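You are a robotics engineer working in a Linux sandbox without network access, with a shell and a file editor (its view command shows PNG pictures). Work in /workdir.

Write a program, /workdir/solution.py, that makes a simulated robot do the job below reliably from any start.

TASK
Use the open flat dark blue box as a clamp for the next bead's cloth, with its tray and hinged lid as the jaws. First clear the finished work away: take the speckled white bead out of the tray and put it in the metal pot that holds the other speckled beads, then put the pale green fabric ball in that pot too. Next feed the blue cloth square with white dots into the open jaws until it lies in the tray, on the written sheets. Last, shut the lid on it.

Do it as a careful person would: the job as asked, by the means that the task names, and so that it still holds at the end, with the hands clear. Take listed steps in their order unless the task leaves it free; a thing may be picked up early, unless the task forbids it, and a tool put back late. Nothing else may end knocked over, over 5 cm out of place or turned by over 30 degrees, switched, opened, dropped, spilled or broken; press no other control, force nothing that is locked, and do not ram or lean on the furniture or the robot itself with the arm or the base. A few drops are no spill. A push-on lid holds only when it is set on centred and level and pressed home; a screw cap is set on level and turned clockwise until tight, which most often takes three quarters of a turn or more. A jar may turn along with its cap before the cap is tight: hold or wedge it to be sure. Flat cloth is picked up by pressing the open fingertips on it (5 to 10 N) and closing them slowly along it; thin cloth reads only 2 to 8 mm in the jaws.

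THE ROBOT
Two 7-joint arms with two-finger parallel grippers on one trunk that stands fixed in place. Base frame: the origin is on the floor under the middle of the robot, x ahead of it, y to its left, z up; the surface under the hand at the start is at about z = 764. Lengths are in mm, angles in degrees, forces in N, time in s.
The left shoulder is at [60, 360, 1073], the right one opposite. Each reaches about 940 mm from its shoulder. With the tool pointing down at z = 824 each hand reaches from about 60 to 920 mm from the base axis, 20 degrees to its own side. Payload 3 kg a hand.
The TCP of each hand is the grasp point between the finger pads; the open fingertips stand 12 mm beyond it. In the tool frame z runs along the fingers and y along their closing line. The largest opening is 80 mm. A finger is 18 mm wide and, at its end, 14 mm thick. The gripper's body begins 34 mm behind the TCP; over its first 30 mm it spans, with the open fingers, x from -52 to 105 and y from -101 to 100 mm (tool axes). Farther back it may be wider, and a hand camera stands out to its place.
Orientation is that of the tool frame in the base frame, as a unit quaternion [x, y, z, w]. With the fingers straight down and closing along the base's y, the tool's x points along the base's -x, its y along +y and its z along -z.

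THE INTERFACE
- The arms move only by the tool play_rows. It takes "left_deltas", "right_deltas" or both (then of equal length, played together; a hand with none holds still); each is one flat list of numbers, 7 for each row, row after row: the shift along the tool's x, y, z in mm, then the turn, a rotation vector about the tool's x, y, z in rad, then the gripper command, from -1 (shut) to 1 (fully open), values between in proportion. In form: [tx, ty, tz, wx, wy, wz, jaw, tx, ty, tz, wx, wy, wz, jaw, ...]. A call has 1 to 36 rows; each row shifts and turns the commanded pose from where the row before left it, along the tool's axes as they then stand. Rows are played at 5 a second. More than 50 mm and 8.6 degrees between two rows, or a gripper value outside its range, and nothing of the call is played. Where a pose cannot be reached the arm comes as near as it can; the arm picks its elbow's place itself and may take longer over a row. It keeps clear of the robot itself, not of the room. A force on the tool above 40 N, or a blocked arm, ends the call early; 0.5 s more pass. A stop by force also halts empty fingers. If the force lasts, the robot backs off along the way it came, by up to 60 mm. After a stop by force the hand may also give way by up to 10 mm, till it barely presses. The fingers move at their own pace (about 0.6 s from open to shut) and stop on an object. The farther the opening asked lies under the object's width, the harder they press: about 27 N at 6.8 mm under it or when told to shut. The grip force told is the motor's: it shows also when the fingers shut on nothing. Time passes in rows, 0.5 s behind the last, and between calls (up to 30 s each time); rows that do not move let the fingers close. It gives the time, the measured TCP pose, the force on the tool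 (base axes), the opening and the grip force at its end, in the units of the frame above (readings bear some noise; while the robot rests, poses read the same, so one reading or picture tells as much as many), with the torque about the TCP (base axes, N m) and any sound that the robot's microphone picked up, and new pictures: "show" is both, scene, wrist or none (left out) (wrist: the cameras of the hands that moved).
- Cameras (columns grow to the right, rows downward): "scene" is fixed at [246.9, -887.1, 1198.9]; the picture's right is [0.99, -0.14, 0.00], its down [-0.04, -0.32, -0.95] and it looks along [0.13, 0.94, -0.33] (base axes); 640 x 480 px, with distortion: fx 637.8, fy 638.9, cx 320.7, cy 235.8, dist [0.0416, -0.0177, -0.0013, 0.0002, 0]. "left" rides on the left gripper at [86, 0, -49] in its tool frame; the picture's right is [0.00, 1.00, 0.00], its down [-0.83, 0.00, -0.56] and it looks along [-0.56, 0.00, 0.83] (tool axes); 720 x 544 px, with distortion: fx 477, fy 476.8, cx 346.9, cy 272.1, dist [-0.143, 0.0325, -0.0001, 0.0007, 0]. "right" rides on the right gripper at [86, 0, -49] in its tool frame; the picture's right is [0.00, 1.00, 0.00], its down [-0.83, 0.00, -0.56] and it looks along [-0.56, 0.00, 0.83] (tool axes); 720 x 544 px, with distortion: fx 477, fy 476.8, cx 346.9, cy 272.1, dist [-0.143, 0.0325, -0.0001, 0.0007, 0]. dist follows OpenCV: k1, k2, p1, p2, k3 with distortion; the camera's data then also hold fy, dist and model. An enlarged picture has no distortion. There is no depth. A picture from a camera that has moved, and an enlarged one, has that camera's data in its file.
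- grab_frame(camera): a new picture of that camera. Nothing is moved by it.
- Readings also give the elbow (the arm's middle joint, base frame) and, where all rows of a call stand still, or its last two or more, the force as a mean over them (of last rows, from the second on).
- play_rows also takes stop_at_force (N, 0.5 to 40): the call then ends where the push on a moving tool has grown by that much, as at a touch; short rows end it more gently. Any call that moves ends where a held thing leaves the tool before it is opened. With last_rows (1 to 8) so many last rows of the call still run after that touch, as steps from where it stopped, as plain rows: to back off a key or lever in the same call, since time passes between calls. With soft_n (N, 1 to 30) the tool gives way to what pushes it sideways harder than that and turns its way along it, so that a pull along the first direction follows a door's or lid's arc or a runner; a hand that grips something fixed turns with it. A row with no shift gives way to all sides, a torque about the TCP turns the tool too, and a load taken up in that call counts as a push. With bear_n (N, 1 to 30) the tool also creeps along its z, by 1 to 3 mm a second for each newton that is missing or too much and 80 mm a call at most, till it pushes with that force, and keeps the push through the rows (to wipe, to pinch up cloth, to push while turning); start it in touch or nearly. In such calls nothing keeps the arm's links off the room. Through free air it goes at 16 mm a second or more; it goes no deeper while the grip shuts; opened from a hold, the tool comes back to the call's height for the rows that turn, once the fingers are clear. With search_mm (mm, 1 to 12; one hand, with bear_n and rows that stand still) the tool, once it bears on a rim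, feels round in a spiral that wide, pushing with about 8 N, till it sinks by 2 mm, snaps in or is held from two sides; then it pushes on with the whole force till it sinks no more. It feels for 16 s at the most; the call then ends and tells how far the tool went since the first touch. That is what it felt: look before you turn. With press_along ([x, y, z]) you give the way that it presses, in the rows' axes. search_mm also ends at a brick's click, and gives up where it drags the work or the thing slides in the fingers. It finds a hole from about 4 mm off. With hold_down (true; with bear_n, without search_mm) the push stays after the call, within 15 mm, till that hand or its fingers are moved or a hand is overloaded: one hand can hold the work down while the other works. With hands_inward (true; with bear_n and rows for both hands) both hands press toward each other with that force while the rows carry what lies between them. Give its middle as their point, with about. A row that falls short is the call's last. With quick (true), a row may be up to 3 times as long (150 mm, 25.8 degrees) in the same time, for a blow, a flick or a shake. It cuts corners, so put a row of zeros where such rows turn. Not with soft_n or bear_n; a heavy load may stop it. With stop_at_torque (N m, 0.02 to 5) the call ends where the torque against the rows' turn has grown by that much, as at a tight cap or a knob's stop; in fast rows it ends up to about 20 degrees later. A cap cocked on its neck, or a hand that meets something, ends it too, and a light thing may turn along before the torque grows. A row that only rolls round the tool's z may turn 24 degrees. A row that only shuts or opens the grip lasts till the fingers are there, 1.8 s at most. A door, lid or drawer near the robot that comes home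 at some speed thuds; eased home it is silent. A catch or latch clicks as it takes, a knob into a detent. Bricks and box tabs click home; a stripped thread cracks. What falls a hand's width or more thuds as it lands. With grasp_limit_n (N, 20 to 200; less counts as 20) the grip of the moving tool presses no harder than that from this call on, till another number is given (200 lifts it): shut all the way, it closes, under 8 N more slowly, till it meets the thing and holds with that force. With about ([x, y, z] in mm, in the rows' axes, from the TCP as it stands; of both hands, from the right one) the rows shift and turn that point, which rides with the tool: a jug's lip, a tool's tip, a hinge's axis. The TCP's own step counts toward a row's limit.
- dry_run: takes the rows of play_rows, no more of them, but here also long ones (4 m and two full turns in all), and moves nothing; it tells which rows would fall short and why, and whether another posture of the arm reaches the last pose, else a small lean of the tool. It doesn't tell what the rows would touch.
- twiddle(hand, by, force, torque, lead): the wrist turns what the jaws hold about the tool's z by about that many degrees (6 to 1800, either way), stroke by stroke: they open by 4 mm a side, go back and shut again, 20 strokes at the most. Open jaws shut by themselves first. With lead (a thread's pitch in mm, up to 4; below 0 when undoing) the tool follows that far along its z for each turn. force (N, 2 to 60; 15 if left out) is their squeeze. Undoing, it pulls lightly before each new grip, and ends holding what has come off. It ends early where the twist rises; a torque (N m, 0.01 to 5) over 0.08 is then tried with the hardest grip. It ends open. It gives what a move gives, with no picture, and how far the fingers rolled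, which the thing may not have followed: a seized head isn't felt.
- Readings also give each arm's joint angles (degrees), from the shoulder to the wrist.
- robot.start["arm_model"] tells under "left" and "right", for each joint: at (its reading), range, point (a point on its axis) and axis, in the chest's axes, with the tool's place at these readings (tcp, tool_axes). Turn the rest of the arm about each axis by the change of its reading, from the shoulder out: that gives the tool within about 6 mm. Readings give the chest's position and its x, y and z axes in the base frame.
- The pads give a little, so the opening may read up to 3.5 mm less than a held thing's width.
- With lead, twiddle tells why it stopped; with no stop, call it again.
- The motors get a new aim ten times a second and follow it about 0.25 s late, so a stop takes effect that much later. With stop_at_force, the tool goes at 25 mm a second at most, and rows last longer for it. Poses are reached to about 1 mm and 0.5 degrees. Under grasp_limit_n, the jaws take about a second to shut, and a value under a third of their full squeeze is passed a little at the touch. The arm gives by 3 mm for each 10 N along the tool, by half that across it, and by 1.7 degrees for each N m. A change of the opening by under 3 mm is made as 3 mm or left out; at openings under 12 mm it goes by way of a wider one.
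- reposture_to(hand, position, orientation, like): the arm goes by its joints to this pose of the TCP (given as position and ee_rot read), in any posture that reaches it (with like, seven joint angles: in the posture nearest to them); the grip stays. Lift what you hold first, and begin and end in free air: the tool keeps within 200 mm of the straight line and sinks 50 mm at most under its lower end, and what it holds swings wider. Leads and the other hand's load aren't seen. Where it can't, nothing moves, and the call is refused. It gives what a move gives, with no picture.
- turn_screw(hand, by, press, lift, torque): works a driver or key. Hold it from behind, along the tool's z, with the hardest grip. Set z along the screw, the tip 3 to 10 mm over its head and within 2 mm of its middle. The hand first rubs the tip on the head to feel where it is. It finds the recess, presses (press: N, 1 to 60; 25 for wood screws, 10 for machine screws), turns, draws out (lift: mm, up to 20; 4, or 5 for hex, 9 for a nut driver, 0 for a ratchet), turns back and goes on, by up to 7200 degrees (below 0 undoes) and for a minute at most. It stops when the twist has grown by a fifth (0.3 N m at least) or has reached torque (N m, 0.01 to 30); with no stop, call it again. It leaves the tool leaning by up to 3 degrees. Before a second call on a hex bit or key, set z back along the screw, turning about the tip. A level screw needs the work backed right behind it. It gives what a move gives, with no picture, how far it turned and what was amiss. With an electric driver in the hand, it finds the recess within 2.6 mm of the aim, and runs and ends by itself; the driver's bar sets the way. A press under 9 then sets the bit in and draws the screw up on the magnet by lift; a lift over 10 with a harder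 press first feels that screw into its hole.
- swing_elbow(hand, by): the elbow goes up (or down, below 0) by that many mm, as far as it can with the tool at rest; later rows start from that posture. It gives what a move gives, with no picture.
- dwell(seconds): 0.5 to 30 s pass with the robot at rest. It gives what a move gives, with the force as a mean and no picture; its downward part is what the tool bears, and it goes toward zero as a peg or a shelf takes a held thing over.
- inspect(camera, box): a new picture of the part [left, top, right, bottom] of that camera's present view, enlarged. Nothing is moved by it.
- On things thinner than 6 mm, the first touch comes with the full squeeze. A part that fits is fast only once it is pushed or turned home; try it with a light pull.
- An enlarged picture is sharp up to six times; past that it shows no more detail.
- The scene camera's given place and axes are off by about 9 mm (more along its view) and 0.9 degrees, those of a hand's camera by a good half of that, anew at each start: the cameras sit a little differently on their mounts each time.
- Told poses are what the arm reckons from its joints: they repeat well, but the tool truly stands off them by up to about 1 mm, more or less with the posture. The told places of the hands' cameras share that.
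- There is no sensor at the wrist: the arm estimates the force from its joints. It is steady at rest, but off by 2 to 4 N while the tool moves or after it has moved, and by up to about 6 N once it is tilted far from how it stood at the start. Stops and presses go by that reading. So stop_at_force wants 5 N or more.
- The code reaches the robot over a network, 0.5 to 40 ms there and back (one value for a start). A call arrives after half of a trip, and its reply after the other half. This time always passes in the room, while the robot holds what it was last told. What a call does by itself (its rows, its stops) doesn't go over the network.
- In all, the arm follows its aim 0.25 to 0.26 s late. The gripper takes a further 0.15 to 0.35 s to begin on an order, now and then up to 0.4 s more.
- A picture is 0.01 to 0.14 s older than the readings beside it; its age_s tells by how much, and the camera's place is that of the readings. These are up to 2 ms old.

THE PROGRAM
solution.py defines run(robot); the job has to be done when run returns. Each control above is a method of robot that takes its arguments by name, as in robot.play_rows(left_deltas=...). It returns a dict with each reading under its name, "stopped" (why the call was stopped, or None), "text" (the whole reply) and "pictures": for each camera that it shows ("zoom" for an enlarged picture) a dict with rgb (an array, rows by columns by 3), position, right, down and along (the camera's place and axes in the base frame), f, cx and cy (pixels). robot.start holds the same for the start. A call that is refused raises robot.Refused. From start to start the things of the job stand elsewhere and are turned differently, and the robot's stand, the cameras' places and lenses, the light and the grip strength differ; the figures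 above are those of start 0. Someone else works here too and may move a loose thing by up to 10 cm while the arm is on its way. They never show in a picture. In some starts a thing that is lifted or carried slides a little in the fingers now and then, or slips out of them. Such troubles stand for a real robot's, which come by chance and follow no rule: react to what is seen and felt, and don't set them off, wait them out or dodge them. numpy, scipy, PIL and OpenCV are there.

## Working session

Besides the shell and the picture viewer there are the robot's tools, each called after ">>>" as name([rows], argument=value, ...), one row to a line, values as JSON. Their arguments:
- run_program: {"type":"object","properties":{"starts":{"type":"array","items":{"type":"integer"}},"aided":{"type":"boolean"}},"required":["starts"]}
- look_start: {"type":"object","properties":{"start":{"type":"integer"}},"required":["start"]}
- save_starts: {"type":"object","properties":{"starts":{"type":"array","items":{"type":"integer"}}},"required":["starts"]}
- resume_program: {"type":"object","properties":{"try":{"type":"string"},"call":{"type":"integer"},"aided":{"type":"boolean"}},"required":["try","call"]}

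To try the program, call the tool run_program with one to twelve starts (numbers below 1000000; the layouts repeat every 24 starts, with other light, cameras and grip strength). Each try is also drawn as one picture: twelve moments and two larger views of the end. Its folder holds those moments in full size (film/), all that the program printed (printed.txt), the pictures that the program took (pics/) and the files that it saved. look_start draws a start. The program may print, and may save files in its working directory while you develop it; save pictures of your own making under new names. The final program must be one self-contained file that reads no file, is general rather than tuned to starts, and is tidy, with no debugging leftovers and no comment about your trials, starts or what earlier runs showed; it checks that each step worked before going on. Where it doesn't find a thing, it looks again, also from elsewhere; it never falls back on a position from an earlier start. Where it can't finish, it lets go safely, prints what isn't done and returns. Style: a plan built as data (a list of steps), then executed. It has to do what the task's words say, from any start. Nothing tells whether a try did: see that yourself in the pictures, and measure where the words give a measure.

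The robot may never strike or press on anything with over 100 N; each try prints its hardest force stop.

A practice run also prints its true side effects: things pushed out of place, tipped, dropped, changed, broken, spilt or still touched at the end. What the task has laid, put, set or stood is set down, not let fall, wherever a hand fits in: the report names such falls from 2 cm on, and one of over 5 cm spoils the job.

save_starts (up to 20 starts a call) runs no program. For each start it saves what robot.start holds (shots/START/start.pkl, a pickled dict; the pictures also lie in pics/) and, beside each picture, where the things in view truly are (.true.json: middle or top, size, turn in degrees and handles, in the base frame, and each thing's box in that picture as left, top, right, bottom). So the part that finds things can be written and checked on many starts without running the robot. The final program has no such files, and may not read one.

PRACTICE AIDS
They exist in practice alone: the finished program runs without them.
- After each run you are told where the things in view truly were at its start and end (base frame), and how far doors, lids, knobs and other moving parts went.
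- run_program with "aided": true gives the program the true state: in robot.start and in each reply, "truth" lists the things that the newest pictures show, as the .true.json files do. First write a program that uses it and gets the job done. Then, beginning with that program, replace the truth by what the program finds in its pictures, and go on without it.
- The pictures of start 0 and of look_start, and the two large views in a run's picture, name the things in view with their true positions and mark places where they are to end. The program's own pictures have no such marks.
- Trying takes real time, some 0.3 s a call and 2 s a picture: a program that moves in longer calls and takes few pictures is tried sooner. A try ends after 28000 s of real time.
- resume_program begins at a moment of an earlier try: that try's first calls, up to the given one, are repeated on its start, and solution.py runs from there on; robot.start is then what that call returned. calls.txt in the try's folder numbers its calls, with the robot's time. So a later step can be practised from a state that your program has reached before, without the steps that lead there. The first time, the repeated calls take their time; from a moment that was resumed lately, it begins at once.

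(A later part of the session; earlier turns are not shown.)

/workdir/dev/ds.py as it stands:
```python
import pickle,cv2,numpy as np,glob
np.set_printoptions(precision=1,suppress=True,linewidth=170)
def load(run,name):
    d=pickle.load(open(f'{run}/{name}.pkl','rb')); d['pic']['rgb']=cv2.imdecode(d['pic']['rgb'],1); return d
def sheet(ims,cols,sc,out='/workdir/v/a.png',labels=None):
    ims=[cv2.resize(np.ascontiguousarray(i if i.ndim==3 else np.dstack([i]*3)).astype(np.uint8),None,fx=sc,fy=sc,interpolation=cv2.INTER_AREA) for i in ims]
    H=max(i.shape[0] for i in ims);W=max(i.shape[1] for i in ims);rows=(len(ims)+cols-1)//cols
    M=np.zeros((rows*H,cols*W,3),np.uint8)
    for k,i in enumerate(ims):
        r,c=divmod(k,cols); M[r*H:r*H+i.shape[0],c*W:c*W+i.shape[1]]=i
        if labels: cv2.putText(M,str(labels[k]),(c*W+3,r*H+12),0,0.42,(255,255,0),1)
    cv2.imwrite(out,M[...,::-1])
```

```bash
cd /workdir && cat build.sh && wc -l dev/*.py && cat dev/m0_head.py dev/m1_motion.py
```

```text
#!/bin/bash
cd /workdir/dev; cat m0_head.py m1_motion.py m2_camera.py m3_find.py m4_job.py $@ > ../solution.py; python -m pyflakes ../solution.py 2>/dev/null; python -c "import ast;ast.parse(open('../solution.py').read())"
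    63 dev/d1.py
    12 dev/ds.py
    50 dev/e1.py
    26 dev/e10.py
    23 dev/e11.py
    24 dev/e12.py
    24 dev/e13.py
    37 dev/e2.py
    28 dev/e3.py
    25 dev/e4.py
    22 dev/e5.py
    24 dev/e6.py
    39 dev/e7.py
    16 dev/e8.py
    34 dev/e9.py
    89 dev/h1.py
    39 dev/kin.py
   107 dev/lib0.py
    28 dev/lib1.py
    40 dev/m0_head.py
   139 dev/m1_motion.py
   125 dev/m1_old.py
   104 dev/m2_camera.py
   201 dev/m3_find.py
   423 dev/m4_job.py
   306 dev/m4_old.py
    13 dev/pre.py
     8 dev/sc.py
     7 dev/t.py
    11 dev/x1.py
    47 dev/x2.py
    13 dev/x3.py
    28 dev/x4.py
    29 dev/x5.py
    26 dev/x6.py
    23 dev/xh.py
  2253 total
"""Clears the bead and the ball into the pot, feeds the dotted cloth into the box and shuts its lid.

Lengths are in mm and angles in degrees, in the base frame unless a frame is named.
"""
from contextlib import suppress
from dataclasses import dataclass
from itertools import combinations, product
from typing import Callable

import cv2
import numpy as np
from scipy.ndimage import map_coordinates
from scipy.optimize import least_squares, minimize
from scipy.spatial.distance import cdist
from scipy.spatial.transform import Rotation

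UP = np.array([0.0, 0.0, 1.0])

# The robot.
SHOULDERS = {"left": np.array([60.0, 360, 1073]), "right": np.array([60.0, -360, 1073])}
WRIST_RANGE = (238, 700)    # shoulder-to-wrist distances at which the arm is at ease
FAR = 830                   # the fingertips can work on the desk up to this far from under the shoulder
TIP = 12.0                  # the fingertips stand this far beyond the TCP
HAND = (((-52, -101, -250), (40, 101, -34)), ((0, -35, -250), (105, 35, -34)))  # body and camera, tool frame
CAMERA = np.array([86.0, 0, -49])       # place of the hand's camera, tool frame
SIGHT = np.array([-0.42, 0, 0.907])     # its line of sight through the middle of the free part of the picture
FINGER_ROW = 0.72           # below this share of a picture's height the fingers may be in the way

# The desk and the things on it.
TABLE, MAT = 760, 766       # levels of the bare desk and of the mat
CRUISE = 950                # the TCP clears everything on the desk at this level
HALF_BOX = (67.5, 74)       # half the box's length (front to hinge) and width
WALL_TOP, SHEETS = 772, 764 # levels of the tray's rim and of the sheets in it
LID, LID_OPEN = 140, 110    # the lid's length to the middle of its tab, and its angle when open
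RIM, RIM_TOP, BAIL = 59, 819, 92    # the pot's radius, the level of its rim and the reach of its bail
HEAP = 797                  # level of the middle of what lies on the beads in the pot
CLOTH_SIDE = 110
CLOTH_GAP = 0.7             # shut fingers that read more than this hold the cloth
HEM = 39                    # so much of the cloth's edge is gathered between the fingers


class Trouble(Exception):
    """A step did not go as meant; it may be tried again."""


def turn(axis, degrees):
    return Rotation.from_rotvec(np.radians(degrees) * np.asarray(axis, float))


def tool(yaw=0.0, tilt=0.0):
    """Fingers down, turned by yaw; a tilt makes the hand's camera look more steeply down."""
    return turn(UP, yaw) * Rotation.from_quat([0, 1, 0, 0]) * turn([0, 1, 0], tilt)


def at(point, z):
    return np.array([point[0], point[1], z], float)


def heading(degrees):
    return turn(UP, degrees).apply([1.0, 0, 0])


def bearing(vector):
    return np.degrees(np.arctan2(vector[1], vector[0]))


def wrapped(degrees, period=360):
    return (degrees + period / 2) % period - period / 2


def apart(a, b):
    """Distance as seen from above."""
    return np.hypot(a[0] - b[0], a[1] - b[1])


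class Arm:
    """Moves one hand through poses in the base frame."""

    def __init__(self, robot, hand):
        self.robot, self.hand, self.reading = robot, hand, robot.start
        self.shoulder = SHOULDERS[hand]
        self.jaw = self.gap

    @property
    def position(self):
        return np.array(self.reading[self.hand + "_position"], float)

    @property
    def rotation(self):
        return Rotation.from_quat(self.reading[self.hand + "_ee_rot"])

    @property
    def gap(self):
        return self.reading[self.hand + "_finger_gap"]

    def outward(self, point):
        return bearing(np.asarray(point) - self.shoulder)

    def at_ease(self, point, rotation):
        along = rotation.apply(UP)
        flange = np.asarray(point) - 207 * along - self.shoulder
        across = flange - (flange @ along) * along
        wrist = flange - 88 * across / np.linalg.norm(across)
        return WRIST_RANGE[0] <= np.linalg.norm(wrist) <= WRIST_RANGE[1]

    def aimed(self, target, height=200):
        """A pose from which the hand's camera looks at the target, as steeply as the arm's reach allows."""
        for tilt, yaw in product((20, 10, 0, -10, -20), (0, self.outward(target), -30)):
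            rotation = tool(yaw, tilt)
            sight, camera = rotation.apply(SIGHT), rotation.apply(CAMERA)
            point = target + sight * (height + camera[2]) / sight[2] - camera
            if self.at_ease(point, rotation):
                return point, rotation
        raise Trouble(f"the hand cannot look at {np.round(target)}")

    def leaned(self, point, rotation):
        """The pose, leaning to or from the shoulder as little as the arm's reach asks."""
        for lean in sorted(range(-40, 41), key=abs):
            candidate = turn(heading(self.outward(point) + 90), lean) * rotation
            if self.at_ease(point, candidate):
                return np.array(point, float), candidate
        raise Trouble(f"{np.round(point)} is out of reach")

    def play(self, rows, **options):
        """Plays the rows and returns why they were stopped, or None."""
        for first in range(0, len(rows), 36):
            deltas = np.ravel(rows[first:first + 36]).tolist()
            self.reading = self.robot.play_rows(**{self.hand + "_deltas": deltas}, **options)
            if self.reading["stopped"]:
                break
        return self.reading["stopped"]

    def rows(self, poses, step):
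        point, rotation, rows = self.position, self.rotation, []
        for goal, goal_rotation in poses:
            goal_rotation = rotation if goal_rotation is None else goal_rotation
            shift, twist = goal - point, (rotation.inv() * goal_rotation).as_rotvec()
            count = int(max(np.linalg.norm(shift) / step, np.linalg.norm(twist) / 0.14)) + 1
            for i in range(count):
                axes = rotation * Rotation.from_rotvec(twist * i / count)
                rows.append([*axes.inv().apply(shift / count), *twist / count, self.command])
            point, rotation = goal, goal_rotation
        return rows

    @property
    def command(self):
        return float(np.clip(self.jaw / 40 - 1, -1, 1))

    def move(self, *poses, step=40, jaw=None, **options):
        """Goes through (point, rotation) poses; a rotation of None keeps the one before."""
        self.jaw = self.jaw if jaw is None else jaw
        stopped = self.play(self.rows(poses, step), **options)
        if stopped or np.linalg.norm(self.position - poses[-1][0]) > 10:
            raise Trouble(stopped or f"{np.round(poses[-1][0])} was not reached")

    def rise(self, z, step=40, jaw=None):
        if self.position[2] < z - 1:
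            self.move(self.leaned(at(self.position, z), self.rotation), step=step, jaw=jaw)

    def travel(self, point, rotation, level=CRUISE, jaw=None):
        """Goes up to the level, across and down."""
        poses = [self.leaned(at(self.position, level), self.rotation)] if self.position[2] < level - 1 else []
        poses += [self.leaned(at(point, level), rotation)] if point[2] < level - 1 else []
        self.move(*poses, (point, rotation), jaw=jaw)

    def feel(self, point, highest, step=4):
        """Goes slowly down toward the point till it touches; tells whether it came below the given level."""
        for force in (5, 6, 8):
            self.play(self.rows([(point, None)], step), stop_at_force=force)
            if self.position[2] < highest:
                return True
        return False

    def grip(self, jaw, rows=2, **options):
        self.jaw = jaw
        return self.play([[0, 0, 0, 0, 0, 0, self.command]] * rows, **options)

    def pressing(self, force):
        return {"bear_n": force, "press_along": self.rotation.inv().apply(-UP).tolist()}
```

```bash
cd /workdir && cat dev/m4_job.py
```

```text
@dataclass(frozen=True)
class Thing:
    name: str
    level: float                # the level of what is seen of it
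    finder: Callable

    def find(self, view, expected=None):
        return self.finder(view)


@dataclass(frozen=True)
class RoundThing:
    name: str
    level: float                # the level of its middle
    radius: float
    score: Callable
    least: float                # the score from which it counts as seen
    yaw: float                  # the hand's turn for the grasp where nothing is in the way
    carry: float                # the TCP's level at which it, and what hangs from it, clears the pot

    def find(self, view, expected=None):
        there = expected and find_round(view, self, self.level, expected.centre, 20, 0.75 * self.least)
        return there or find_round(view, self, self.level)


BOX = Thing("open box", SHEETS, find_box)
POT = Thing("pot of beads", HEAP, find_pot)
CLOTH = Thing("dotted cloth", TABLE, find_cloth)
BEAD = RoundThing("white bead", 777, 13.2, bead_score, least=0.47, yaw=30, carry=865)
BALL = RoundThing("green ball", 781, 18, ball_score, least=0.38, yaw=90, carry=CRUISE)
THINGS = (BOX, POT, CLOTH, BEAD, BALL)

# Poses from which the hand's camera sees the whole desk: (TCP, yaw, tilt).
SURVEY = (((345, -280, 1080), 0, 22), ((540, -220, 1080), 45, 10), ((540, 20, 1080), 0, 5),
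          ((470, 200, 1080), 90, 5), ((370, 90, 1070), 0, 22))
PARKED = np.array([350.0, 600, 1100])   # where the left hand waits


def lid_edge(angle):
    """The middle of the lid's tab at that opening, in the box's frame."""
    return np.array([HALF_BOX[0], 0, WALL_TOP]) + turn([0, 1, 0], angle).apply([-LID, 0, 0])


def clearance(obstacles, point, rotation, opening):
    """The least distance between the points and the hand."""
    local = rotation.inv().apply(obstacles - point)
    fingers = ((-9, -opening / 2 - 14, -34), (9, opening / 2 + 14, TIP))
    return min(np.linalg.norm(np.maximum(low - local, local - high).clip(0), axis=1).min()
               for low, high in (*HAND, fingers))


class Job:
    def __init__(self, robot):
        self.robot, self.arm = robot, Arm(robot, "right")
        self.mount = np.zeros(7)    # the correction of the right camera's mount
        self.places = {}            # where each thing was last seen
        self.view = None            # the newest view
        self.held = None            # what the right hand holds
        self.misses = []            # (thing, yaw) of the grasps that failed

    # Looking.

    def snap(self):
        self.view = View(self.robot.grab_frame(camera="right")["pictures"]["right"], self.mount)
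        return self.view

    def look_from(self, point, yaw, tilt):
        self.arm.travel(*self.arm.leaned(point, tool(yaw, tilt)))
        return self.snap()

    def look_at(self, point):
        self.arm.travel(*self.arm.aimed(point), jaw=None if self.held else 80)
        return self.snap()

    def survey(self):
        Arm(self.robot, "left").move((PARKED, tool()))
        pictures = [self.look_from(*pose).picture for pose in SURVEY]
        self.mount = calibrate(pictures)
        views = [View(picture, self.mount) for picture in pictures]
        for view, thing in product(views, THINGS):
            self.places[thing] = thing.find(view) or self.places.get(thing)
        box = self.places[BOX]
        for view in views if box else ():
            self.places[BEAD] = find_round(view, BEAD, BEAD.level, box.centre, HALF_BOX[1]) or self.places[BEAD]

    def knows_the_desk(self):
        return all(self.places[thing] or self.find(thing) for thing in THINGS)

    def find(self, thing):
        """Finds the thing afresh from straight above: where it was last seen, else anywhere on the desk."""
        for pose in (None, *SURVEY):
            place = thing.find(self.look_from(*pose)) if pose else self.places.get(thing)
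            for _ in range(3):
                if place is None:
                    break
                aim, place = place, thing.find(self.look_at(at(place.centre, thing.level)), place)
                if place and apart(place.centre, aim.centre) < 25:
                    self.places[thing] = place
                    return place
        raise Trouble(f"the {thing.name} is nowhere to be seen")

    def obstacles(self):
        """Points on the box's walls, on its open lid, and on the pot's rim and bail."""
        steps = np.linspace(-1, 1, 25)
        walls = [at(np.multiply(HALF_BOX, spot), WALL_TOP) for s in steps for spot in ((-1, s), (s, -1), (s, 1))]
        hinge = np.array([HALF_BOX[0], 0, WALL_TOP])
        lid = [hinge + share * (lid_edge(LID_OPEN) - hinge) + [0, s * HALF_BOX[1], 0]
               for s, share in product(steps, np.linspace(0, 1, 20))]
        pot = [at(self.places[POT].centre + radius * heading(angle), RIM_TOP + 5)
               for radius, angle in product((RIM, BAIL), range(0, 360, 5))]
        return np.vstack([self.places[BOX].world(walls + lid), pot])

    def missed(self, thing, yaw=None):
        """How many grasps of the thing have failed (with the hand turned about so)."""
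        return sum(tried is thing and (yaw is None or abs(wrapped(yaw - turned, 180)) < 25)
                   for tried, turned in self.misses)

    # The bead and the ball.

    def put_in_pot(self, thing):
        if self.held is None:
            self.pick(thing)
        self.set_in_pot(thing)

    def grasp_yaw(self, thing, point, opening):
        """The hand's turn at the point that keeps it best clear of the box and the pot."""
        obstacles, outward = self.obstacles(), self.arm.outward(point)

        def merit(yaw):
            room = clearance(obstacles, *self.arm.leaned(point, tool(yaw)), opening)
            return min(room, 8) - 3 * self.missed(thing, yaw) - abs(yaw - thing.yaw) / 100

        return max((yaw for yaw in range(-90, 151, 15) if abs(yaw - outward) < 100), key=merit)

    def pick(self, thing):
        arm = self.arm
        point = at(self.find(thing).centre, thing.level + 3.5)
        self.places[BOX] = find_box(self.view) or self.places[BOX]
        opening = 2 * thing.radius + 29
        yaw = self.grasp_yaw(thing, point, opening)
        _, rotation = arm.leaned(point, tool(yaw))
        above = point - 70 * rotation.apply(UP)
        arm.travel(above, rotation, jaw=opening)
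        if not find_round(self.snap(), thing, thing.level, point, 8, thing.least / 2):
            raise Trouble(f"the {thing.name} is no longer under the hand")
        if arm.feel(point, point[2] + 7):
            arm.grip(0, grasp_limit_n=20)
            if 0.8 * thing.radius < arm.gap < 2.2 * thing.radius:
                self.held = thing
                return arm.move((above, None), step=20)
        self.misses.append((thing, yaw))
        arm.grip(opening)
        raise Trouble(f"the {thing.name} was not caught")

    def set_in_pot(self, thing):
        arm, level = self.arm, thing.carry
        for _ in range(3):
            pot = self.places[POT].centre
            above, rotation = arm.leaned(at(pot, RIM_TOP + 46), tool(arm.outward(pot)))
            way = np.linspace(at(arm.position, level), at(pot, level), 20)
            free = all(clearance(self.obstacles(), point, turned, 30) > 10
                       for point, turned in product(way, (arm.rotation, rotation)))
            arm.travel(above, rotation, level if free else CRUISE)
            seen = find_pot(self.snap())
            if seen and apart(seen.centre, pot) < 8:
                break
            self.places[POT] = seen or self.find(POT)
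        else:
            raise Trouble("the pot does not stay under the hand")
        arm.move((at(pot, RIM_TOP + 20), None), step=4, stop_at_force=8)
        if not arm.feel(at(pot, HEAP - 19), RIM_TOP + thing.radius - 16, step=2):
            raise Trouble(f"the {thing.name} does not go down into the pot")
        arm.grip(2 * thing.radius + 8)
        self.held = None
        arm.move((above, None), step=20)

    def is_in_pot(self, thing):
        pot = self.find(POT)
        return bool(find_round(self.view, thing, HEAP, pot.centre, RIM - 8, 0.75 * thing.least))

    # The cloth.

    def feed_cloth(self):
        box, cloth = self.find(BOX), self.find(CLOTH)
        beside = cloth.area > 0.7 * CLOTH_SIDE ** 2 and abs(box.local(cloth.outline)[:, 1]).min() > HALF_BOX[1]
        if beside and self.edge_pinch(box, cloth) is None:
            self.slide(box, cloth)
            cloth = self.find(CLOTH)
        edge = beside and self.missed(CLOTH) < 2 and self.edge_pinch(box, cloth)
        if edge:
            self.pinch(cloth, *edge)
            self.draw_in(box)
        else:
            self.pinch(cloth, *self.fold_pinch(box, cloth))
            self.lower_in(box, cloth)

    def spots(self, cloth):
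        """Places for the TCP with the fingertips on the cloth, within reach, from its middle outward."""
        points = [at(cloth.centre + [x, y, 0], TABLE + TIP) for x, y in product(range(-64, 65, 8), repeat=2)]
        points = [point for point in points if cloth.inside(point) > 5 and apart(point, self.arm.shoulder) < FAR]
        if not points:
            raise Trouble("the cloth is out of reach")
        return sorted(points, key=lambda point: apart(point, cloth.centre))

    def slide(self, box, cloth):
        """Slides the cloth under the fingertips to where its edge is handy for the box."""
        arm, point = self.arm, self.spots(cloth)[0]
        goal = box.world([-20, 185 * np.sign(box.local(cloth.centre)[1]), 0])
        self.touch(cloth, point, arm.outward(point), 10)
        arm.grip(10, 3, **arm.pressing(6))
        arm.play(arm.rows([(arm.position + goal - cloth.centre, None)], 6), **arm.pressing(6))
        arm.rise(TABLE + 60, step=15)

    def edge_pinch(self, box, cloth):
        """(point, yaw, opening) that take a cloth beside the box by the middle of its near edge, or None."""
        way = box.yaw - 90 * np.sign(box.local(cloth.centre)[1])
        edge = Place(*cloth.centre[:2], way + wrapped(cloth.yaw - way, 90))
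        outline = edge.local(cloth.outline)
        reach = outline[abs(outline[:, 1]) < 9, 0].max() + 0.5
        opening, yaw = HEM + 10, wrapped(edge.yaw + 90, 180)
        point = edge.world([reach - HEM + opening / 2, 0, TABLE + TIP])
        along, across, _ = abs(box.local(point))
        fit = (along < 70 and across > 120 and self.arm.at_ease(point, tool(yaw))
               and clearance(self.obstacles(), point, tool(yaw), opening) > 4)
        return (point, yaw, opening) if fit else None

    def fold_pinch(self, box, cloth):
        """(point, yaw, opening) that gather a fold wherever the cloth lies, if possible outside the tray."""
        arm, obstacles, opening, choices = self.arm, self.obstacles(), 56, []
        outward = arm.outward(cloth.centre)
        for point, off in product(self.spots(cloth), range(-90, 31, 30)):
            yaw = outward + off
            if off and not arm.at_ease(point, tool(yaw)):
                continue
            if clearance(obstacles, *arm.leaned(point, tool(yaw)), opening) < 3:
                continue
            covered = sum(min(cloth.inside(point + side * opening / 2 * heading(yaw + 90)), 6) for side in (-1, 1))
            in_tray = np.all(abs(box.local(point)[:2]) < HALF_BOX)
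            merit = covered - 25 * in_tray - 6 * self.missed(CLOTH, yaw) - apart(point, cloth.centre) / 10
            choices.append((merit, point, yaw, opening))
        if not choices:
            raise Trouble("the fingers find no room on the cloth")
        return max(choices, key=lambda choice: choice[0])[1:]

    def touch(self, cloth, point, yaw, opening):
        """Brings the fingertips down on the cloth."""
        arm = self.arm
        _, rotation = arm.leaned(point, tool(yaw))
        arm.travel(point - 70 * rotation.apply(UP), rotation, jaw=opening)
        if not cloth_is_there(self.snap(), cloth):
            raise Trouble("the cloth is no longer under the hand")
        arm.move((point + 16 * UP, None))
        if not arm.feel(point - 6 * UP, MAT + TIP + 6, step=2):
            raise Trouble("the fingers do not come down on the cloth")

    def pinch(self, cloth, point, yaw, opening):
        """Presses the open fingertips down at the point and shuts them along the desk."""
        arm = self.arm
        self.touch(cloth, point, yaw, opening)
        arm.grip(opening, 4, **arm.pressing(9))
        arm.grip(0, grasp_limit_n=200, **arm.pressing(9))
        arm.grip(0)
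        if arm.gap < CLOTH_GAP:
            self.misses.append((CLOTH, yaw))
            raise Trouble("the cloth was not caught")
        self.held = CLOTH

    def carry(self, point, rotation=None, step=12):
        """Takes the cloth to the pose; where it seems to leave the fingers, their gap tells whether it has."""
        arm = self.arm
        for _ in range(4):
            stopped = arm.play(arm.rows([(point, rotation)], step))
            if stopped:
                arm.grip(0)
            if arm.gap < CLOTH_GAP:
                raise Trouble("the cloth has slipped out")
            if not stopped or "left the tool" not in stopped:
                break
        if np.linalg.norm(arm.position - point) > 10:
            raise Trouble(stopped or f"{np.round(point)} was not reached")

    def draw_in(self, box):
        """Leads the cloth by its edge over the side wall and across the tray, its far edge trailing."""
        _, across, floor = box.local(self.arm.position)
        side, level, yaw = np.sign(across), floor + 58, wrapped(box.yaw, 180)
        way, entry = box.yaw - 90 * side, min(abs(across) - 15, 145)
        self.carry(at(self.arm.position + 12 * heading(way), level), step=8)
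        self.carry(box.world([3, entry * side, level]), tool(yaw))
        self.carry(box.world([1, (entry - 35) * side, level]))
        hanging = find_cloth(self.snap())
        tail = hanging and straight_edge(hanging, way + 180)
        yaw -= 0 if tail is None else 0.85 * wrapped(tail - way - 180)
        self.carry(box.world([1, 15 * side, level]), tool(yaw))
        self.lay_down(box.world([1, -27 * side, floor + 9]))

    def lower_in(self, box, cloth):
        """Lifts the cloth clear and lets it down into the tray, its long end first."""
        arm, rotation = self.arm, tool(wrapped(box.yaw, 180))
        bulk = (rotation * arm.rotation.inv()).apply(at(cloth.centre - arm.position, 0))
        shift = np.clip(0.6 * turn(UP, -box.yaw).apply(at(bulk, 0)), -22, 22)
        length = max(apart(corner, arm.position) for corner in cloth.outline)
        level = SHEETS + TIP + length + 20
        self.carry(*arm.leaned(at(arm.position, level), arm.rotation))
        self.carry(box.world(at(shift, level)), rotation, step=20)
        self.carry(box.world(at(shift, SHEETS + TIP + 0.7 * length)))
        self.lay_down(box.world(at(-shift, SHEETS + TIP + 8)))

    def lay_down(self, point):
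        self.carry(point, step=10)
        self.arm.grip(16)
        self.held = None
        self.arm.rise(point[2] + 30, step=8)

    def cloth_is_in_tray(self):
        box = self.find(BOX)
        cloth = find_cloth(self.view, MAT)
        return cloth is not None and np.all(abs(box.local(cloth.outline)[:, :2]) < HALF_BOX)

    # The lid.

    def shut_lid(self):
        arm, box = self.arm, self.find(BOX)

        def on_tab(angle, opening, depth):
            """The pose at which the far finger lies behind the lid's tab, reaching that deep past its edge."""
            rotation = turn(UP, box.yaw) * turn([0, 1, 0], -np.clip(90 - angle, 0, 30)) * tool(90)
            return box.world(lid_edge(angle)) - rotation.apply([0, opening / 2, TIP - depth]), rotation

        arm.travel(*on_tab(LID_OPEN, 0, -45), jaw=40)
        self.snap()
        arm.move(on_tab(LID_OPEN, 0, 16), step=10, stop_at_force=10)
        arm.move(*[on_tab(angle, 20, 17) for angle in range(LID_OPEN - 5, 54, -5)], jaw=20)
        arm.grip(70)
        arm.move(*[on_tab(angle, 70, np.interp(angle, (6, 40), (10, 15))) for angle in range(40, 5, -4)])
        arm.move((arm.position - 20 * heading(box.yaw), None), step=3)
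        arm.move((arm.position - 15 * heading(box.yaw) + 40 * UP, None))
        self.press_lid(box)

    def press_lid(self, box):
        """Presses lightly on the front of the lid, so that it lies on the walls and not on a fold."""
        arm, point = self.arm, box.world([-50, 0, WALL_TOP + TIP])
        arm.move(arm.leaned(point + 50 * UP, tool(box.yaw + 90)), (point + 20 * UP, None), step=20, jaw=0)
        if not arm.feel(point - 2 * UP, point[2] + 8, step=2):
            raise Trouble("the lid does not go down")
        arm.rise(point[2] + 40, step=20)

    def lid_is_shut(self):
        box = self.places[BOX]
        view = self.look_at(at(box.centre, WALL_TOP))
        front = Chart(view, WALL_TOP, box.world([-32, 0, 0]), 22)
        return box_cells(front).mean() > 0.8 and find_box(view) is None and find_cloth(view, WALL_TOP) is None

    # After trouble.

    def recover(self):
        """Notes whether the hand still holds its thing and draws the hand clear; the cloth is put down."""
        arm = self.arm
        arm.grip(arm.jaw)
        if self.held and arm.gap < (CLOTH_GAP if self.held is CLOTH else 8):
            self.held = None
        if self.held is CLOTH:
            self.put_down()
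        arm.rise(TABLE + 100, step=15)

    def put_down(self):
        """Lowers what is held till it touches, and opens the fingers."""
        arm = self.arm
        arm.feel(at(arm.position, TABLE + TIP), RIM_TOP + 20)
        arm.grip(arm.gap + 15)
        self.held = None

    def let_go(self):
        """Leaves the hand empty and clear of everything."""
        with suppress(Trouble, self.robot.Refused):
            if self.held:
                self.put_down()
            self.arm.rise(CRUISE, step=20)


@dataclass(frozen=True)
class Step:
    words: str
    act: Callable
    check: Callable
    things: tuple = ()
    tries: int = 6


PLAN = (
    Step("look over the desk", Job.survey, Job.knows_the_desk, tries=2),
    Step("put the white bead in the pot of beads", Job.put_in_pot, Job.is_in_pot, (BEAD,)),
    Step("put the green ball in the pot of beads", Job.put_in_pot, Job.is_in_pot, (BALL,)),
    Step("feed the dotted cloth into the tray", Job.feed_cloth, Job.cloth_is_in_tray),
    Step("shut the lid", Job.shut_lid, Job.lid_is_shut, tries=3),
)


def carry_out(job, step):
    """Tries the step till its check holds; tells whether it does."""
    troubles = (Trouble, job.robot.Refused)
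    for _ in range(step.tries):
        try:
            try:
                step.act(job, *step.things)
            except troubles as trouble:
                print(f"{step.words}: {trouble}")
                job.recover()
            if job.held is None and step.check(job, *step.things):
                return True
        except troubles as trouble:
            print(f"{step.words}: {trouble}")
    return False


def run(robot):
    job = Job(robot)
    for number, step in enumerate(PLAN):
        if not carry_out(job, step):
            print("Not done:", "; ".join(left.words for left in PLAN[number:]))
            return job.let_go()
    print("The job is done.")
```

```bash
cd /workdir && cat dev/m2_camera.py dev/m3_find.py
```

```text
class View:
    """A picture of the hand's camera; mount corrects its place (mm), turn (degrees) and focal length (%)."""

    def __init__(self, picture, mount=np.zeros(7)):
        self.picture, self.rgb = picture, picture["rgb"]
        told = np.array([picture["right"], picture["down"], picture["along"]], float)
        self.eye = np.array(picture["position"], float) + mount[:3] @ told
        self.axes = Rotation.from_rotvec(np.radians(mount[3:6])).as_matrix() @ told
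        fx, fy = np.array([picture["f"], picture["fy"]]) * (1 + mount[6] / 100)
        self.lens = np.array([[fx, 0, picture["cx"]], [0, fy, picture["cy"]], [0, 0, 1]])
        self.dist = np.array(picture["dist"], float)

    def pixels(self, points):
        local = (np.asarray(points, float) - self.eye) @ self.axes.T
        depth = np.maximum(local[..., 2], 1)
        x, y = np.clip(local[..., 0] / depth, -1.2, 1.2), np.clip(local[..., 1] / depth, -1.2, 1.2)
        k1, k2, p1, p2, k3 = self.dist
        r2 = x * x + y * y
        radial = 1 + r2 * (k1 + r2 * (k2 + r2 * k3))
        u = x * radial + 2 * p1 * x * y + p2 * (r2 + 2 * x * x)
        v = y * radial + 2 * p2 * x * y + p1 * (r2 + 2 * y * y)
        return np.stack([u, v], -1) * np.diag(self.lens)[:2] + self.lens[:2, 2]

    def rays(self, pixels):
        flat = cv2.undistortPoints(np.reshape(pixels, (-1, 1, 2)).astype(float), self.lens, self.dist)[:, 0]
        rays = np.column_stack([flat, np.ones(len(flat))]) @ self.axes
        return rays / np.linalg.norm(rays, axis=1, keepdims=True)

    def lowered(self, points, z):
        """Where the lines of sight through the points meet the level z."""
        rays = np.asarray(points, float) - self.eye
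        return self.eye + rays * (z - self.eye[2]) / rays[..., 2:]


class Chart:
    """What a view shows of the level z, as seen from straight above: columns along x, rows along y."""

    def __init__(self, view, z, middle=None, reach=400, scale=1.0):
        middle = view.lowered(view.eye + view.axes[2], z) if middle is None else middle
        self.view, self.z, self.scale = view, z, scale
        self.corner = np.array(middle[:2], float) - reach
        steps = np.arange(int(2 * reach * scale))
        pixels = view.pixels(self.points(np.stack(np.meshgrid(steps, steps), -1))).astype(np.float32)
        height, width = view.rgb.shape[:2]
        u, v = pixels[..., 0], pixels[..., 1]
        self.seen = (u > 1) & (u < width - 2) & (v > 1) & (v < FINGER_ROW * height)
        self.rgb = cv2.remap(view.rgb, u, v, cv2.INTER_LINEAR, borderMode=cv2.BORDER_REPLICATE)

    def points(self, cells):
        flat = self.corner + np.asarray(cells, float) / self.scale
        return np.concatenate([flat, np.full(flat.shape[:-1] + (1,), float(self.z))], -1)

    def cells(self, points):
        return (np.asarray(points, float)[..., :2] - self.corner) * self.scale


def shared_marks(views, z):
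    """Pixels of the same marks in two views, as (first view, second view, pixels, pixels)."""
    sift, marks, pairs = cv2.SIFT_create(2500, contrastThreshold=0.025), [], []
    for view in views:
        chart = Chart(view, z, scale=1.2)
        inside = cv2.erode(chart.seen.astype(np.uint8), np.ones((11, 11)))
        keys, looks = sift.detectAndCompute(cv2.cvtColor(chart.rgb, cv2.COLOR_RGB2GRAY), inside)
        marks.append((chart.points(np.reshape([key.pt for key in keys], (-1, 2))), looks))
    for i, j in combinations(range(len(views)), 2):
        (here, these), (there, those) = marks[i], marks[j]
        if min(len(here), len(there)) < 10:
            continue
        near = (cdist(here, there) < 35).astype(np.uint8)
        found = cv2.BFMatcher().knnMatch(these, those, 2, near)
        good = [m[0] for m in found if len(m) == 2 and m[0].distance < min(0.6 * m[1].distance, 220)]
        if len(good) >= 8:
            pairs.append((i, j, views[i].pixels(here[[m.queryIdx for m in good]]),
                          views[j].pixels(there[[m.trainIdx for m in good]])))
    return pairs


def crossings(views, pairs):
    """Where the paired lines of sight come closest, and by how much they miss each other."""
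    points, misses = [], []
    for i, j, first, second in pairs:
        a, b, base = views[i].rays(first), views[j].rays(second), views[j].eye - views[i].eye
        normal = np.cross(a, b)
        size = np.linalg.norm(normal, axis=1)
        points.append(views[i].eye + a * (np.sum(np.cross(base, b) * normal, 1) / size ** 2)[:, None])
        misses.append(normal @ base / size)
    return np.concatenate(points), np.concatenate(misses)


def calibrate(pictures):
    """The correction of the camera's mount that makes the pictures agree on the marks of the desk."""
    level = (TABLE + MAT) / 2
    pairs = shared_marks([View(picture) for picture in pictures], level)
    mount, spread = np.zeros(7), np.array([4, 4, 4, 0.4, 0.4, 0.4, 1])

    def errors(guess):
        points, misses = crossings([View(picture, guess) for picture in pictures], pairs)
        return np.concatenate([misses / 0.3, (points[:, 2] - level) / 4, guess / spread])

    for loss in ("soft_l1", "cauchy") if pairs else ():
        mount = least_squares(errors, mount, loss=loss, x_scale=spread).x
    return mount


class Place:
    """Where a thing is on the desk and how it is turned; of the cloth, also its outline."""

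    def __init__(self, x, y, yaw=0.0, outline=None):
        self.centre, self.yaw, self.outline = np.array([x, y, 0.0]), yaw, outline

    def world(self, points):
        return self.centre + turn(UP, self.yaw).apply(np.array(points, float))

    def local(self, points):
        return turn(UP, -self.yaw).apply(np.array(points, float) - self.centre)

    @property
    def area(self):
        return cv2.contourArea(self.outline[:, :2].astype(np.float32))

    def inside(self, point):
        """How far the point lies inside the outline; below 0 outside it."""
        return cv2.pointPolygonTest(self.outline[:, :2].astype(np.float32), (float(point[0]), float(point[1])), True)


def grid(reach, scale):
    steps = np.arange(-int(reach * scale), int(reach * scale) + 1) / scale
    return np.meshgrid(steps, steps)


def band(chart, inner, outer):
    """A kernel that averages over a ring (or, from 0, over a disc)."""
    radius = np.hypot(*grid(outer, chart.scale))
    inside = (radius >= inner) & (radius <= outer)
    return (inside / inside.sum()).astype(np.float32)


def averaged(image, kernel):
    return cv2.filter2D(image.astype(np.float32), -1, kernel, borderType=cv2.BORDER_CONSTANT)


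def peaks(chart, score, least, spacing):
    """The points at the local maxima of a score, the best first."""
    score, found = score.copy(), []
    while len(found) < 6:
        _, best, _, cell = cv2.minMaxLoc(score)
        if best < least:
            break
        found.append(chart.points(cell))
        cv2.circle(score, cell, int(spacing * chart.scale), -1, -1)
    return found


def tints(chart):
    """Brightness, and how much red and blue there is beside green (as logarithms)."""
    rgb = cv2.GaussianBlur(chart.rgb.astype(np.float32), (0, 0), 0.6 * chart.scale) + 4
    return rgb[..., 1], np.log(rgb[..., 0] / rgb[..., 1]), np.log(rgb[..., 2] / rgb[..., 1])


def cloth_cells(chart):
    """The largest patch of strong blue with white dots, or None."""
    light, red, blue = tints(chart)
    strong = ((blue - red > 0.6) & (blue > 0.28) & chart.seen).astype(np.uint8)
    whole = cv2.morphologyEx(strong, cv2.MORPH_CLOSE, (band(chart, 0, 5) > 0).astype(np.uint8))
    count, labels, stats, _ = cv2.connectedComponentsWithStats(whole)
    for label in 1 + np.argsort(-stats[1:, cv2.CC_STAT_AREA])[:4]:
        patch = labels == label
        dots = patch & (light > 1.35 * np.median(light[patch & (strong > 0)]))
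        if patch.sum() > 900 * chart.scale ** 2 and cv2.connectedComponents(dots.astype(np.uint8))[0] > 8:
            return patch
    return None


def box_cells(chart):
    _, red, blue = tints(chart)
    cloth = cloth_cells(chart)
    teal = (blue - red > 0.13) & (red < -0.07) & chart.seen
    return teal if cloth is None else teal & ~cloth


def find_box(view):
    """The place of the open box, with its x pointing to its hinge, or None."""
    chart = Chart(view, WALL_TOP, scale=0.4)
    teal = (2.0 * box_cells(chart) - 1).astype(np.float32) * chart.seen
    across, along = grid(125, chart.scale)
    best = (0.6, None)
    for yaw in range(-180, 180, 5):
        cos, sin = np.cos(np.radians(yaw)), np.sin(np.radians(yaw))
        x, y = cos * across + sin * along, cos * along - sin * across
        out = np.maximum(abs(x) - HALF_BOX[0], abs(y) - HALF_BOX[1])
        parts = (((out > -7) & (out < -1), 0.35), ((out < -16), -0.2), ((out > 4) & (out < 14) & (x < 40), -0.25),
                 ((x > HALF_BOX[0]) & (x < HALF_BOX[0] + 22) & (abs(y) < HALF_BOX[1] - 10), 0.2))
        _, score, _, cell = cv2.minMaxLoc(averaged(teal, sum(part * weight / part.sum() for part, weight in parts)))
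        if score > best[0]:
            best = (score, [*chart.points(cell)[:2], yaw])
    return best[1] and fit_walls(view, best[1])


def fit_walls(view, guess):
    """Lays the outline of the front and side walls on the edges in the picture."""
    steps = np.linspace(-0.9, 0.9, 19)
    edge = np.array([[-1, s, 0] for s in steps] + [[s, side, 0] for side in (-1, 1) for s in steps[:15]])
    normals = np.trunc(edge)
    edge = edge * [*HALF_BOX, 0]
    facing = np.sum((Place(*guess).local(view.eye) - edge) * normals, axis=1) > 0
    edge[:, 2] = np.where(facing, TABLE, WALL_TOP)
    blueness = cv2.GaussianBlur(view.rgb[..., 2].astype(np.float32) - view.rgb[..., 0], (0, 0), 1.2)

    def misfit(pose, gap):
        inner, outer = (map_coordinates(blueness, view.pixels(Place(*pose).world(edge + normals * shift)).T[::-1],
                                        order=1) for shift in (-gap, gap))
        return -np.sum(np.clip(inner - outer, 0, None))

    for gap in (4, 2, 1):
        simplex = guess + np.vstack([np.zeros(3), gap * np.eye(3)])
        guess = minimize(misfit, guess, (gap,), "Nelder-Mead", options={"initial_simplex": simplex, "xatol": 0.05}).x
    return Place(*guess)


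def find_cloth(view, z=TABLE):
    """The place of the dotted cloth, or None."""
    chart = Chart(view, z, reach=330, scale=1.5)
    patch = cloth_cells(chart)
    if patch is None:
        return None
    outline = max(cv2.findContours(patch.astype(np.uint8), cv2.RETR_EXTERNAL, cv2.CHAIN_APPROX_NONE)[0], key=len)
    outline = chart.points(outline[:, 0])
    (x, y), _, yaw = cv2.minAreaRect(outline[:, :2].astype(np.float32))
    return Place(x, y, yaw, outline)


def cloth_is_there(view, cloth):
    """Whether the view, as far as it reaches, still shows the cloth in that place."""
    chart = Chart(view, TABLE, cloth.centre, reach=110)
    patch = cloth_cells(chart)
    expected = cv2.fillPoly(np.zeros(chart.seen.shape, np.uint8), [np.int32(chart.cells(cloth.outline))], 1)
    return patch is not None and patch[(expected > 0) & chart.seen].mean() > 0.75


def straight_edge(cloth, way):
    """The outward heading of the cloth's straight edge that faces about that way, or None."""
    corners = cv2.approxPolyDP(cv2.convexHull(cloth.outline[:, :2].astype(np.float32)), 2, True)[:, 0]
    for side in np.roll(corners, -1, axis=0) - corners:
        off = wrapped(bearing(side) - 90 - way)
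        if np.linalg.norm(side) > 0.7 * CLOTH_SIDE and abs(off) < 35:
            return way + off
    return None


def roundness(chart, radius):
    """How well the edges round each cell follow a circle of that radius, from 0 to 1."""
    def smooth(image):
        return cv2.GaussianBlur(image, (0, 0), 0.8 * chart.scale)

    image = smooth(np.log(chart.rgb.astype(np.float32) + 15))
    gx, gy = (cv2.Sobel(image, -1, *order) * (chart.scale / 8) for order in ((1, 0), (0, 1)))
    xx, xy, yy = (smooth(np.sum(product, axis=2)) for product in (gx * gx, gx * gy, gy * gy))
    weight, total = chart.seen / (xx + yy + 0.002), 0
    for angle in np.arange(24) * np.pi / 12:
        radial = ((xx - yy) * np.cos(2 * angle) + 2 * xy * np.sin(2 * angle)) * weight
        shift = -radius * chart.scale * np.array([[np.cos(angle)], [np.sin(angle)]])
        total = total + cv2.warpAffine(radial.astype(np.float32), np.hstack([np.eye(2), shift]), radial.shape)
    return np.clip(total / 24, 0, 1)


def bead_score(chart, radius):
    """A white disc with coloured speckles."""
    light, red, blue = tints(chart)
    tint = np.hypot(red - 0.03, blue)
    disc = band(chart, 0, 0.85 * radius)
    white = averaged((tint < 0.2) & (light > 50) & chart.seen, disc)
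    speckled = averaged(tint > 0.35, disc)
    return roundness(chart, radius) * np.clip(white / 0.65, 0, 1) ** 2 * np.clip(speckled / 0.02, 0, 1)


def ball_score(chart, radius):
    """A pale green disc that stands out from what is round it."""
    light, red, blue = tints(chart)
    glaring = (light > 250) & (blue < -0.03)
    green = ((red < 0.06) & (blue < -0.12) & (red + blue < -0.18) & (light > 45) | glaring) & chart.seen
    filled = averaged(green, band(chart, 0, 0.85 * radius)) - averaged(green, band(chart, radius + 3, radius + 9))
    return np.sqrt(roundness(chart, radius)) * np.clip(filled, 0, 1) ** 2


def find_round(view, thing, z, near=None, within=330, least=None):
    """The place of what looks most like the round thing at that level, or None."""
    chart = Chart(view, z, near, within + 35, scale=1.25)
    found = peaks(chart, thing.score(chart, thing.radius), least or thing.least, 2 * thing.radius)
    return next((Place(*point[:2]) for point in found if near is None or apart(point, near) < within), None)


def find_pot(view):
    """The place of the pale rim round a dark inside with beads of several colours, or None."""
    chart = Chart(view, RIM_TOP, reach=330)
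    light, red, blue = tints(chart)
    pale = (light > 1.8 * cv2.erode(light, np.ones((13, 13)))) & (blue - red > -0.2) & chart.seen
    ring = band(chart, RIM - 1.5, RIM + 1.5)
    rim = averaged(pale, ring) - averaged(pale, band(chart, RIM - 12, RIM - 6))
    rim /= np.maximum(averaged(chart.seen, ring), 0.6)
    hue, saturation, value = cv2.split(cv2.cvtColor(cv2.GaussianBlur(chart.rgb, (0, 0), 1), cv2.COLOR_RGB2HSV))
    motley = (saturation > 100) & (value > 35) & (hue > 20) & (hue < 165) & chart.seen
    found = peaks(chart, rim * (averaged(motley, band(chart, 0, RIM - 10)) > 0.008), 0.55, RIM)
    return Place(*found[0][:2]) if found else None
```

```bash
cd /workdir && cat dev/h1.py dev/sc.py dev/pre.py; cat res.sh dev/res.sh 2>/dev/null; ls; ls runs 2>/dev/null | tail -20
```

```text
# ---- development harness ----
import builtins, pickle, sys, traceback, time as _time
_LOG=open('log.txt','w'); np.set_printoptions(precision=1,suppress=True)
def log(*a): builtins.print(*a,file=_LOG); _LOG.flush()
def print(*a): log('RES',*a); builtins.print(*a)
class _Spy:
    def __init__(s,r): s.r=r; s.start=r.start; s.Refused=r.Refused; s.n=0; s.k=0
    def __getattr__(s,name):
        def call(**kw):
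            rep=getattr(s.r,name)(**kw); s.n+=1
            for t in rep.get('truth') or []: _T[t['name']]=t
            f=sys._getframe(1); st=[]
            while f and len(st)<5: st.append(f.f_code.co_name); f=f.f_back
            if name=='grab_frame':
                p=dict(rep['pictures'][kw['camera']]); p['rgb']=cv2.imencode('.jpg',p['rgb'],[1,97])[1]
                pickle.dump({'pic':p,'all':rep.get('truth'),'mount':_J[0].mount,'stack':st},open(f'c{s.n:03d}.pkl','wb'))
                log(s.n,'snap',st[1:4],[(t['name'][:14],t['centre']) for t in rep.get('truth') or [] if t['name'][:9] in('finished ','pot of fi','fabric ba','patchwork','flat box ') and t['centre'][2]<2000][:0])
            else:
                h='left' if 'left_deltas' in kw else 'right'
                log(s.n,f"t={rep['t']:.1f}",'/'.join(st[1:4]),h[0],np.array(rep[h+'_position']),'gap',rep[h+'_finger_gap'],'F',np.array(rep[h+'_wrist_force']),'stop='+str(rep['stopped'])[:90])
            return rep
        return call
_J=[]; _T={}
_init=Job.__init__
def _i(self,robot): _init(self,robot); _J.append(self)
Job.__init__=_i
_find=Job.find
def _f(self,thing):
    old=self.places.get(thing); p=_find(self,thing)
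    log('RES MOVED' if old is not None and apart(old.centre,p.centre)>15 else 'found',thing.name,p.centre[:2],round(p.yaw,1),'was',None if old is None else old.centre[:2]); return p
Job.find=_f
_se=straight_edge
def straight_edge(c,w):
    r=_se(c,w); log('RES tail',None if r is None else round(wrapped(r-w),1)); return r
_cit=Job.cloth_is_in_tray
def _c(self):
    r=_cit(self); t=_T.get('patchwork square'); c=find_cloth(self.view,MAT)
    log('RES in tray',bool(r),c and round(c.area/12100,2),c and abs(self.places[BOX].local(c.outline)[:,:2]).max(0),t and (t['lies_open'],t['top_z'])); return r
_pi=Job.pinch
def _p(self,cloth,point,yaw,opening):
    try: _pi(self,cloth,point,yaw,opening)
    finally: log('RES pinch',point[:2],round(yaw),opening,'gap',self.arm.gap)
Job.pinch=_p
_pl=Job.press_lid
def _q(self,box):
    f=self.arm.feel
    def g(*a,**k):
        r=f(*a,**k); log('RES lid felt at',self.arm.position[2]); return r
    self.arm.feel=g
    try: _pl(self,box)
    finally: del self.arm.feel
Job.press_lid=_q
PLAN=tuple(Step(p.words,p.act,_c if p.check is _cit else p.check,p.things,p.tries) for p in PLAN)
import os
START=int(os.getcwd().split('start')[-1].split('_')[0])
SCEN=SCENARIOS.get(START,{})
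_cnt={}
_play=Arm.play
def _pp(self,rows,**o):
    job=_J[0] if _J else None
    if job and job.held and 'slip' in SCEN and SCEN['slip'][0] in job.held.name and self.jaw==0 and np.abs(np.array(rows)[:,:3]).max()>0:
        cond=SCEN['slip'][1]; box=job.places[BOX]
        p,R=self.position,self.rotation
        for k,r in enumerate(rows):
            p=p+R.apply(r[:3]); R=R*Rotation.from_rotvec(r[3:6])
            if cond(box.local(p)):
                del SCEN['slip']; _play(self,rows[:k+1]); g=self.gap
                _play(self,[[0,0,0,0,0,0,(g+14)/40-1]]*3); _play(self,[[0,0,0,0,0,0,-1]]*2); log('RES SLIP',box.local(p),self.gap)
                return 'the held thing left the tool'
    return _play(self,rows,**o)
Arm.play=_pp
def _feed(self):
    if 'shift' in SCEN:
        v=np.array([*SCEN.pop('shift'),0.]); cloth=self.find(CLOTH); arm=self.arm
        point=self.spots(cloth)[0] if apart(cloth.centre+v,arm.shoulder)<FAR else at(cloth.centre-44*heading(arm.outward(cloth.centre)),772)
        _,R=arm.leaned(point+v,tool(arm.outward(point+v))) if apart(point+v,arm.shoulder)>apart(point,arm.shoulder) else arm.leaned(point,tool(arm.outward(point)))
        arm.travel(point+20*UP,R,jaw=10); arm.feel(point-6*UP,790,2); arm.grip(10,3,**arm.pressing(6))
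        arm.play(arm.rows([(arm.position+v,None)],6),**arm.pressing(6)); arm.rise(850); log('RES shifted')
    if SCEN.get('fold'): self.misses+=[(CLOTH,999.)]*2*(not self.misses)
    return _fc(self)
_fc=Job.feed_cloth
PLAN=tuple(Step(p.words,_feed if p.act is _fc else p.act,p.check,p.things,p.tries) for p in PLAN)
_run=run
def run(robot):
    try: _run(_Spy(robot))
    except Exception: log('RES',traceback.format_exc()); raise
    log('mount',_J[0].mount)


SCENARIOS={
 48:dict(shift=(0,50)),
 49:dict(shift=(10,-75)),
 50:dict(slip=('cloth',lambda p:p[1]<50)),
 51+24:dict(fold=1),
}
from ds import *
import os
for f in ['m0_head','m1_motion','m2_camera','m3_find','m4_job']: exec(open(f'/workdir/dev/{f}.py').read())
RUNS=sorted(glob.glob('/workdir/runs/017_*'))+sorted(glob.glob('/workdir/runs/016_*'))
BEADN,POTN,BALLN,CLOTHN,BOXN,LIDN='finished fabric bead','pot of finished beads','fabric ball','patchwork square','flat box for recipe sheets','lid of the recipe box'
def mount_of(r):
    fn=r+'/mount.npy'
    if os.path.exists(fn): return np.load(fn)
    m=calibrate([load(r,n)['pic'] for n in ['survey0','survey1','survey2','survey3','survey4']]); np.save(fn,m); return m
def getview(r,n):
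    d=load(r,n); return View(d['pic'],mount_of(r)),d['truth']
def cv(r,n):
    d=load(glob.glob(f'/workdir/runs/{r}')[0],f'c{n:03d}'); return View(d['pic'],d['mount'])
#!/bin/bash
for r in $(ls -d runs/$1_* | sort -V); do echo == $r; grep -E 'RES' $r/log.txt | sed -e 's/gf.* z [0-9.]*//' -e 's/\.0\([],]\)/\1/g' -e 's/^RES //'; grep -h 'stop=[^N]' $r/log.txt | grep -v 'as much as' | sed 's/.*stop=//' | cut -c1-80 | sort | uniq -c; done
build.sh
dev
mont.py
pics
pp.sh
res.sh
runs
shots
solution.py
start0
summ.py
v
020_start168
021_start25
021_start27
021_start28
021_start32
022_start25
023_start168
024_start27
025_start27
025_start52
026_start168
026_start40012
027_start48
027_start49
027_start50
027_start75
028_start27
028_start52
028_start80
028_start97
```

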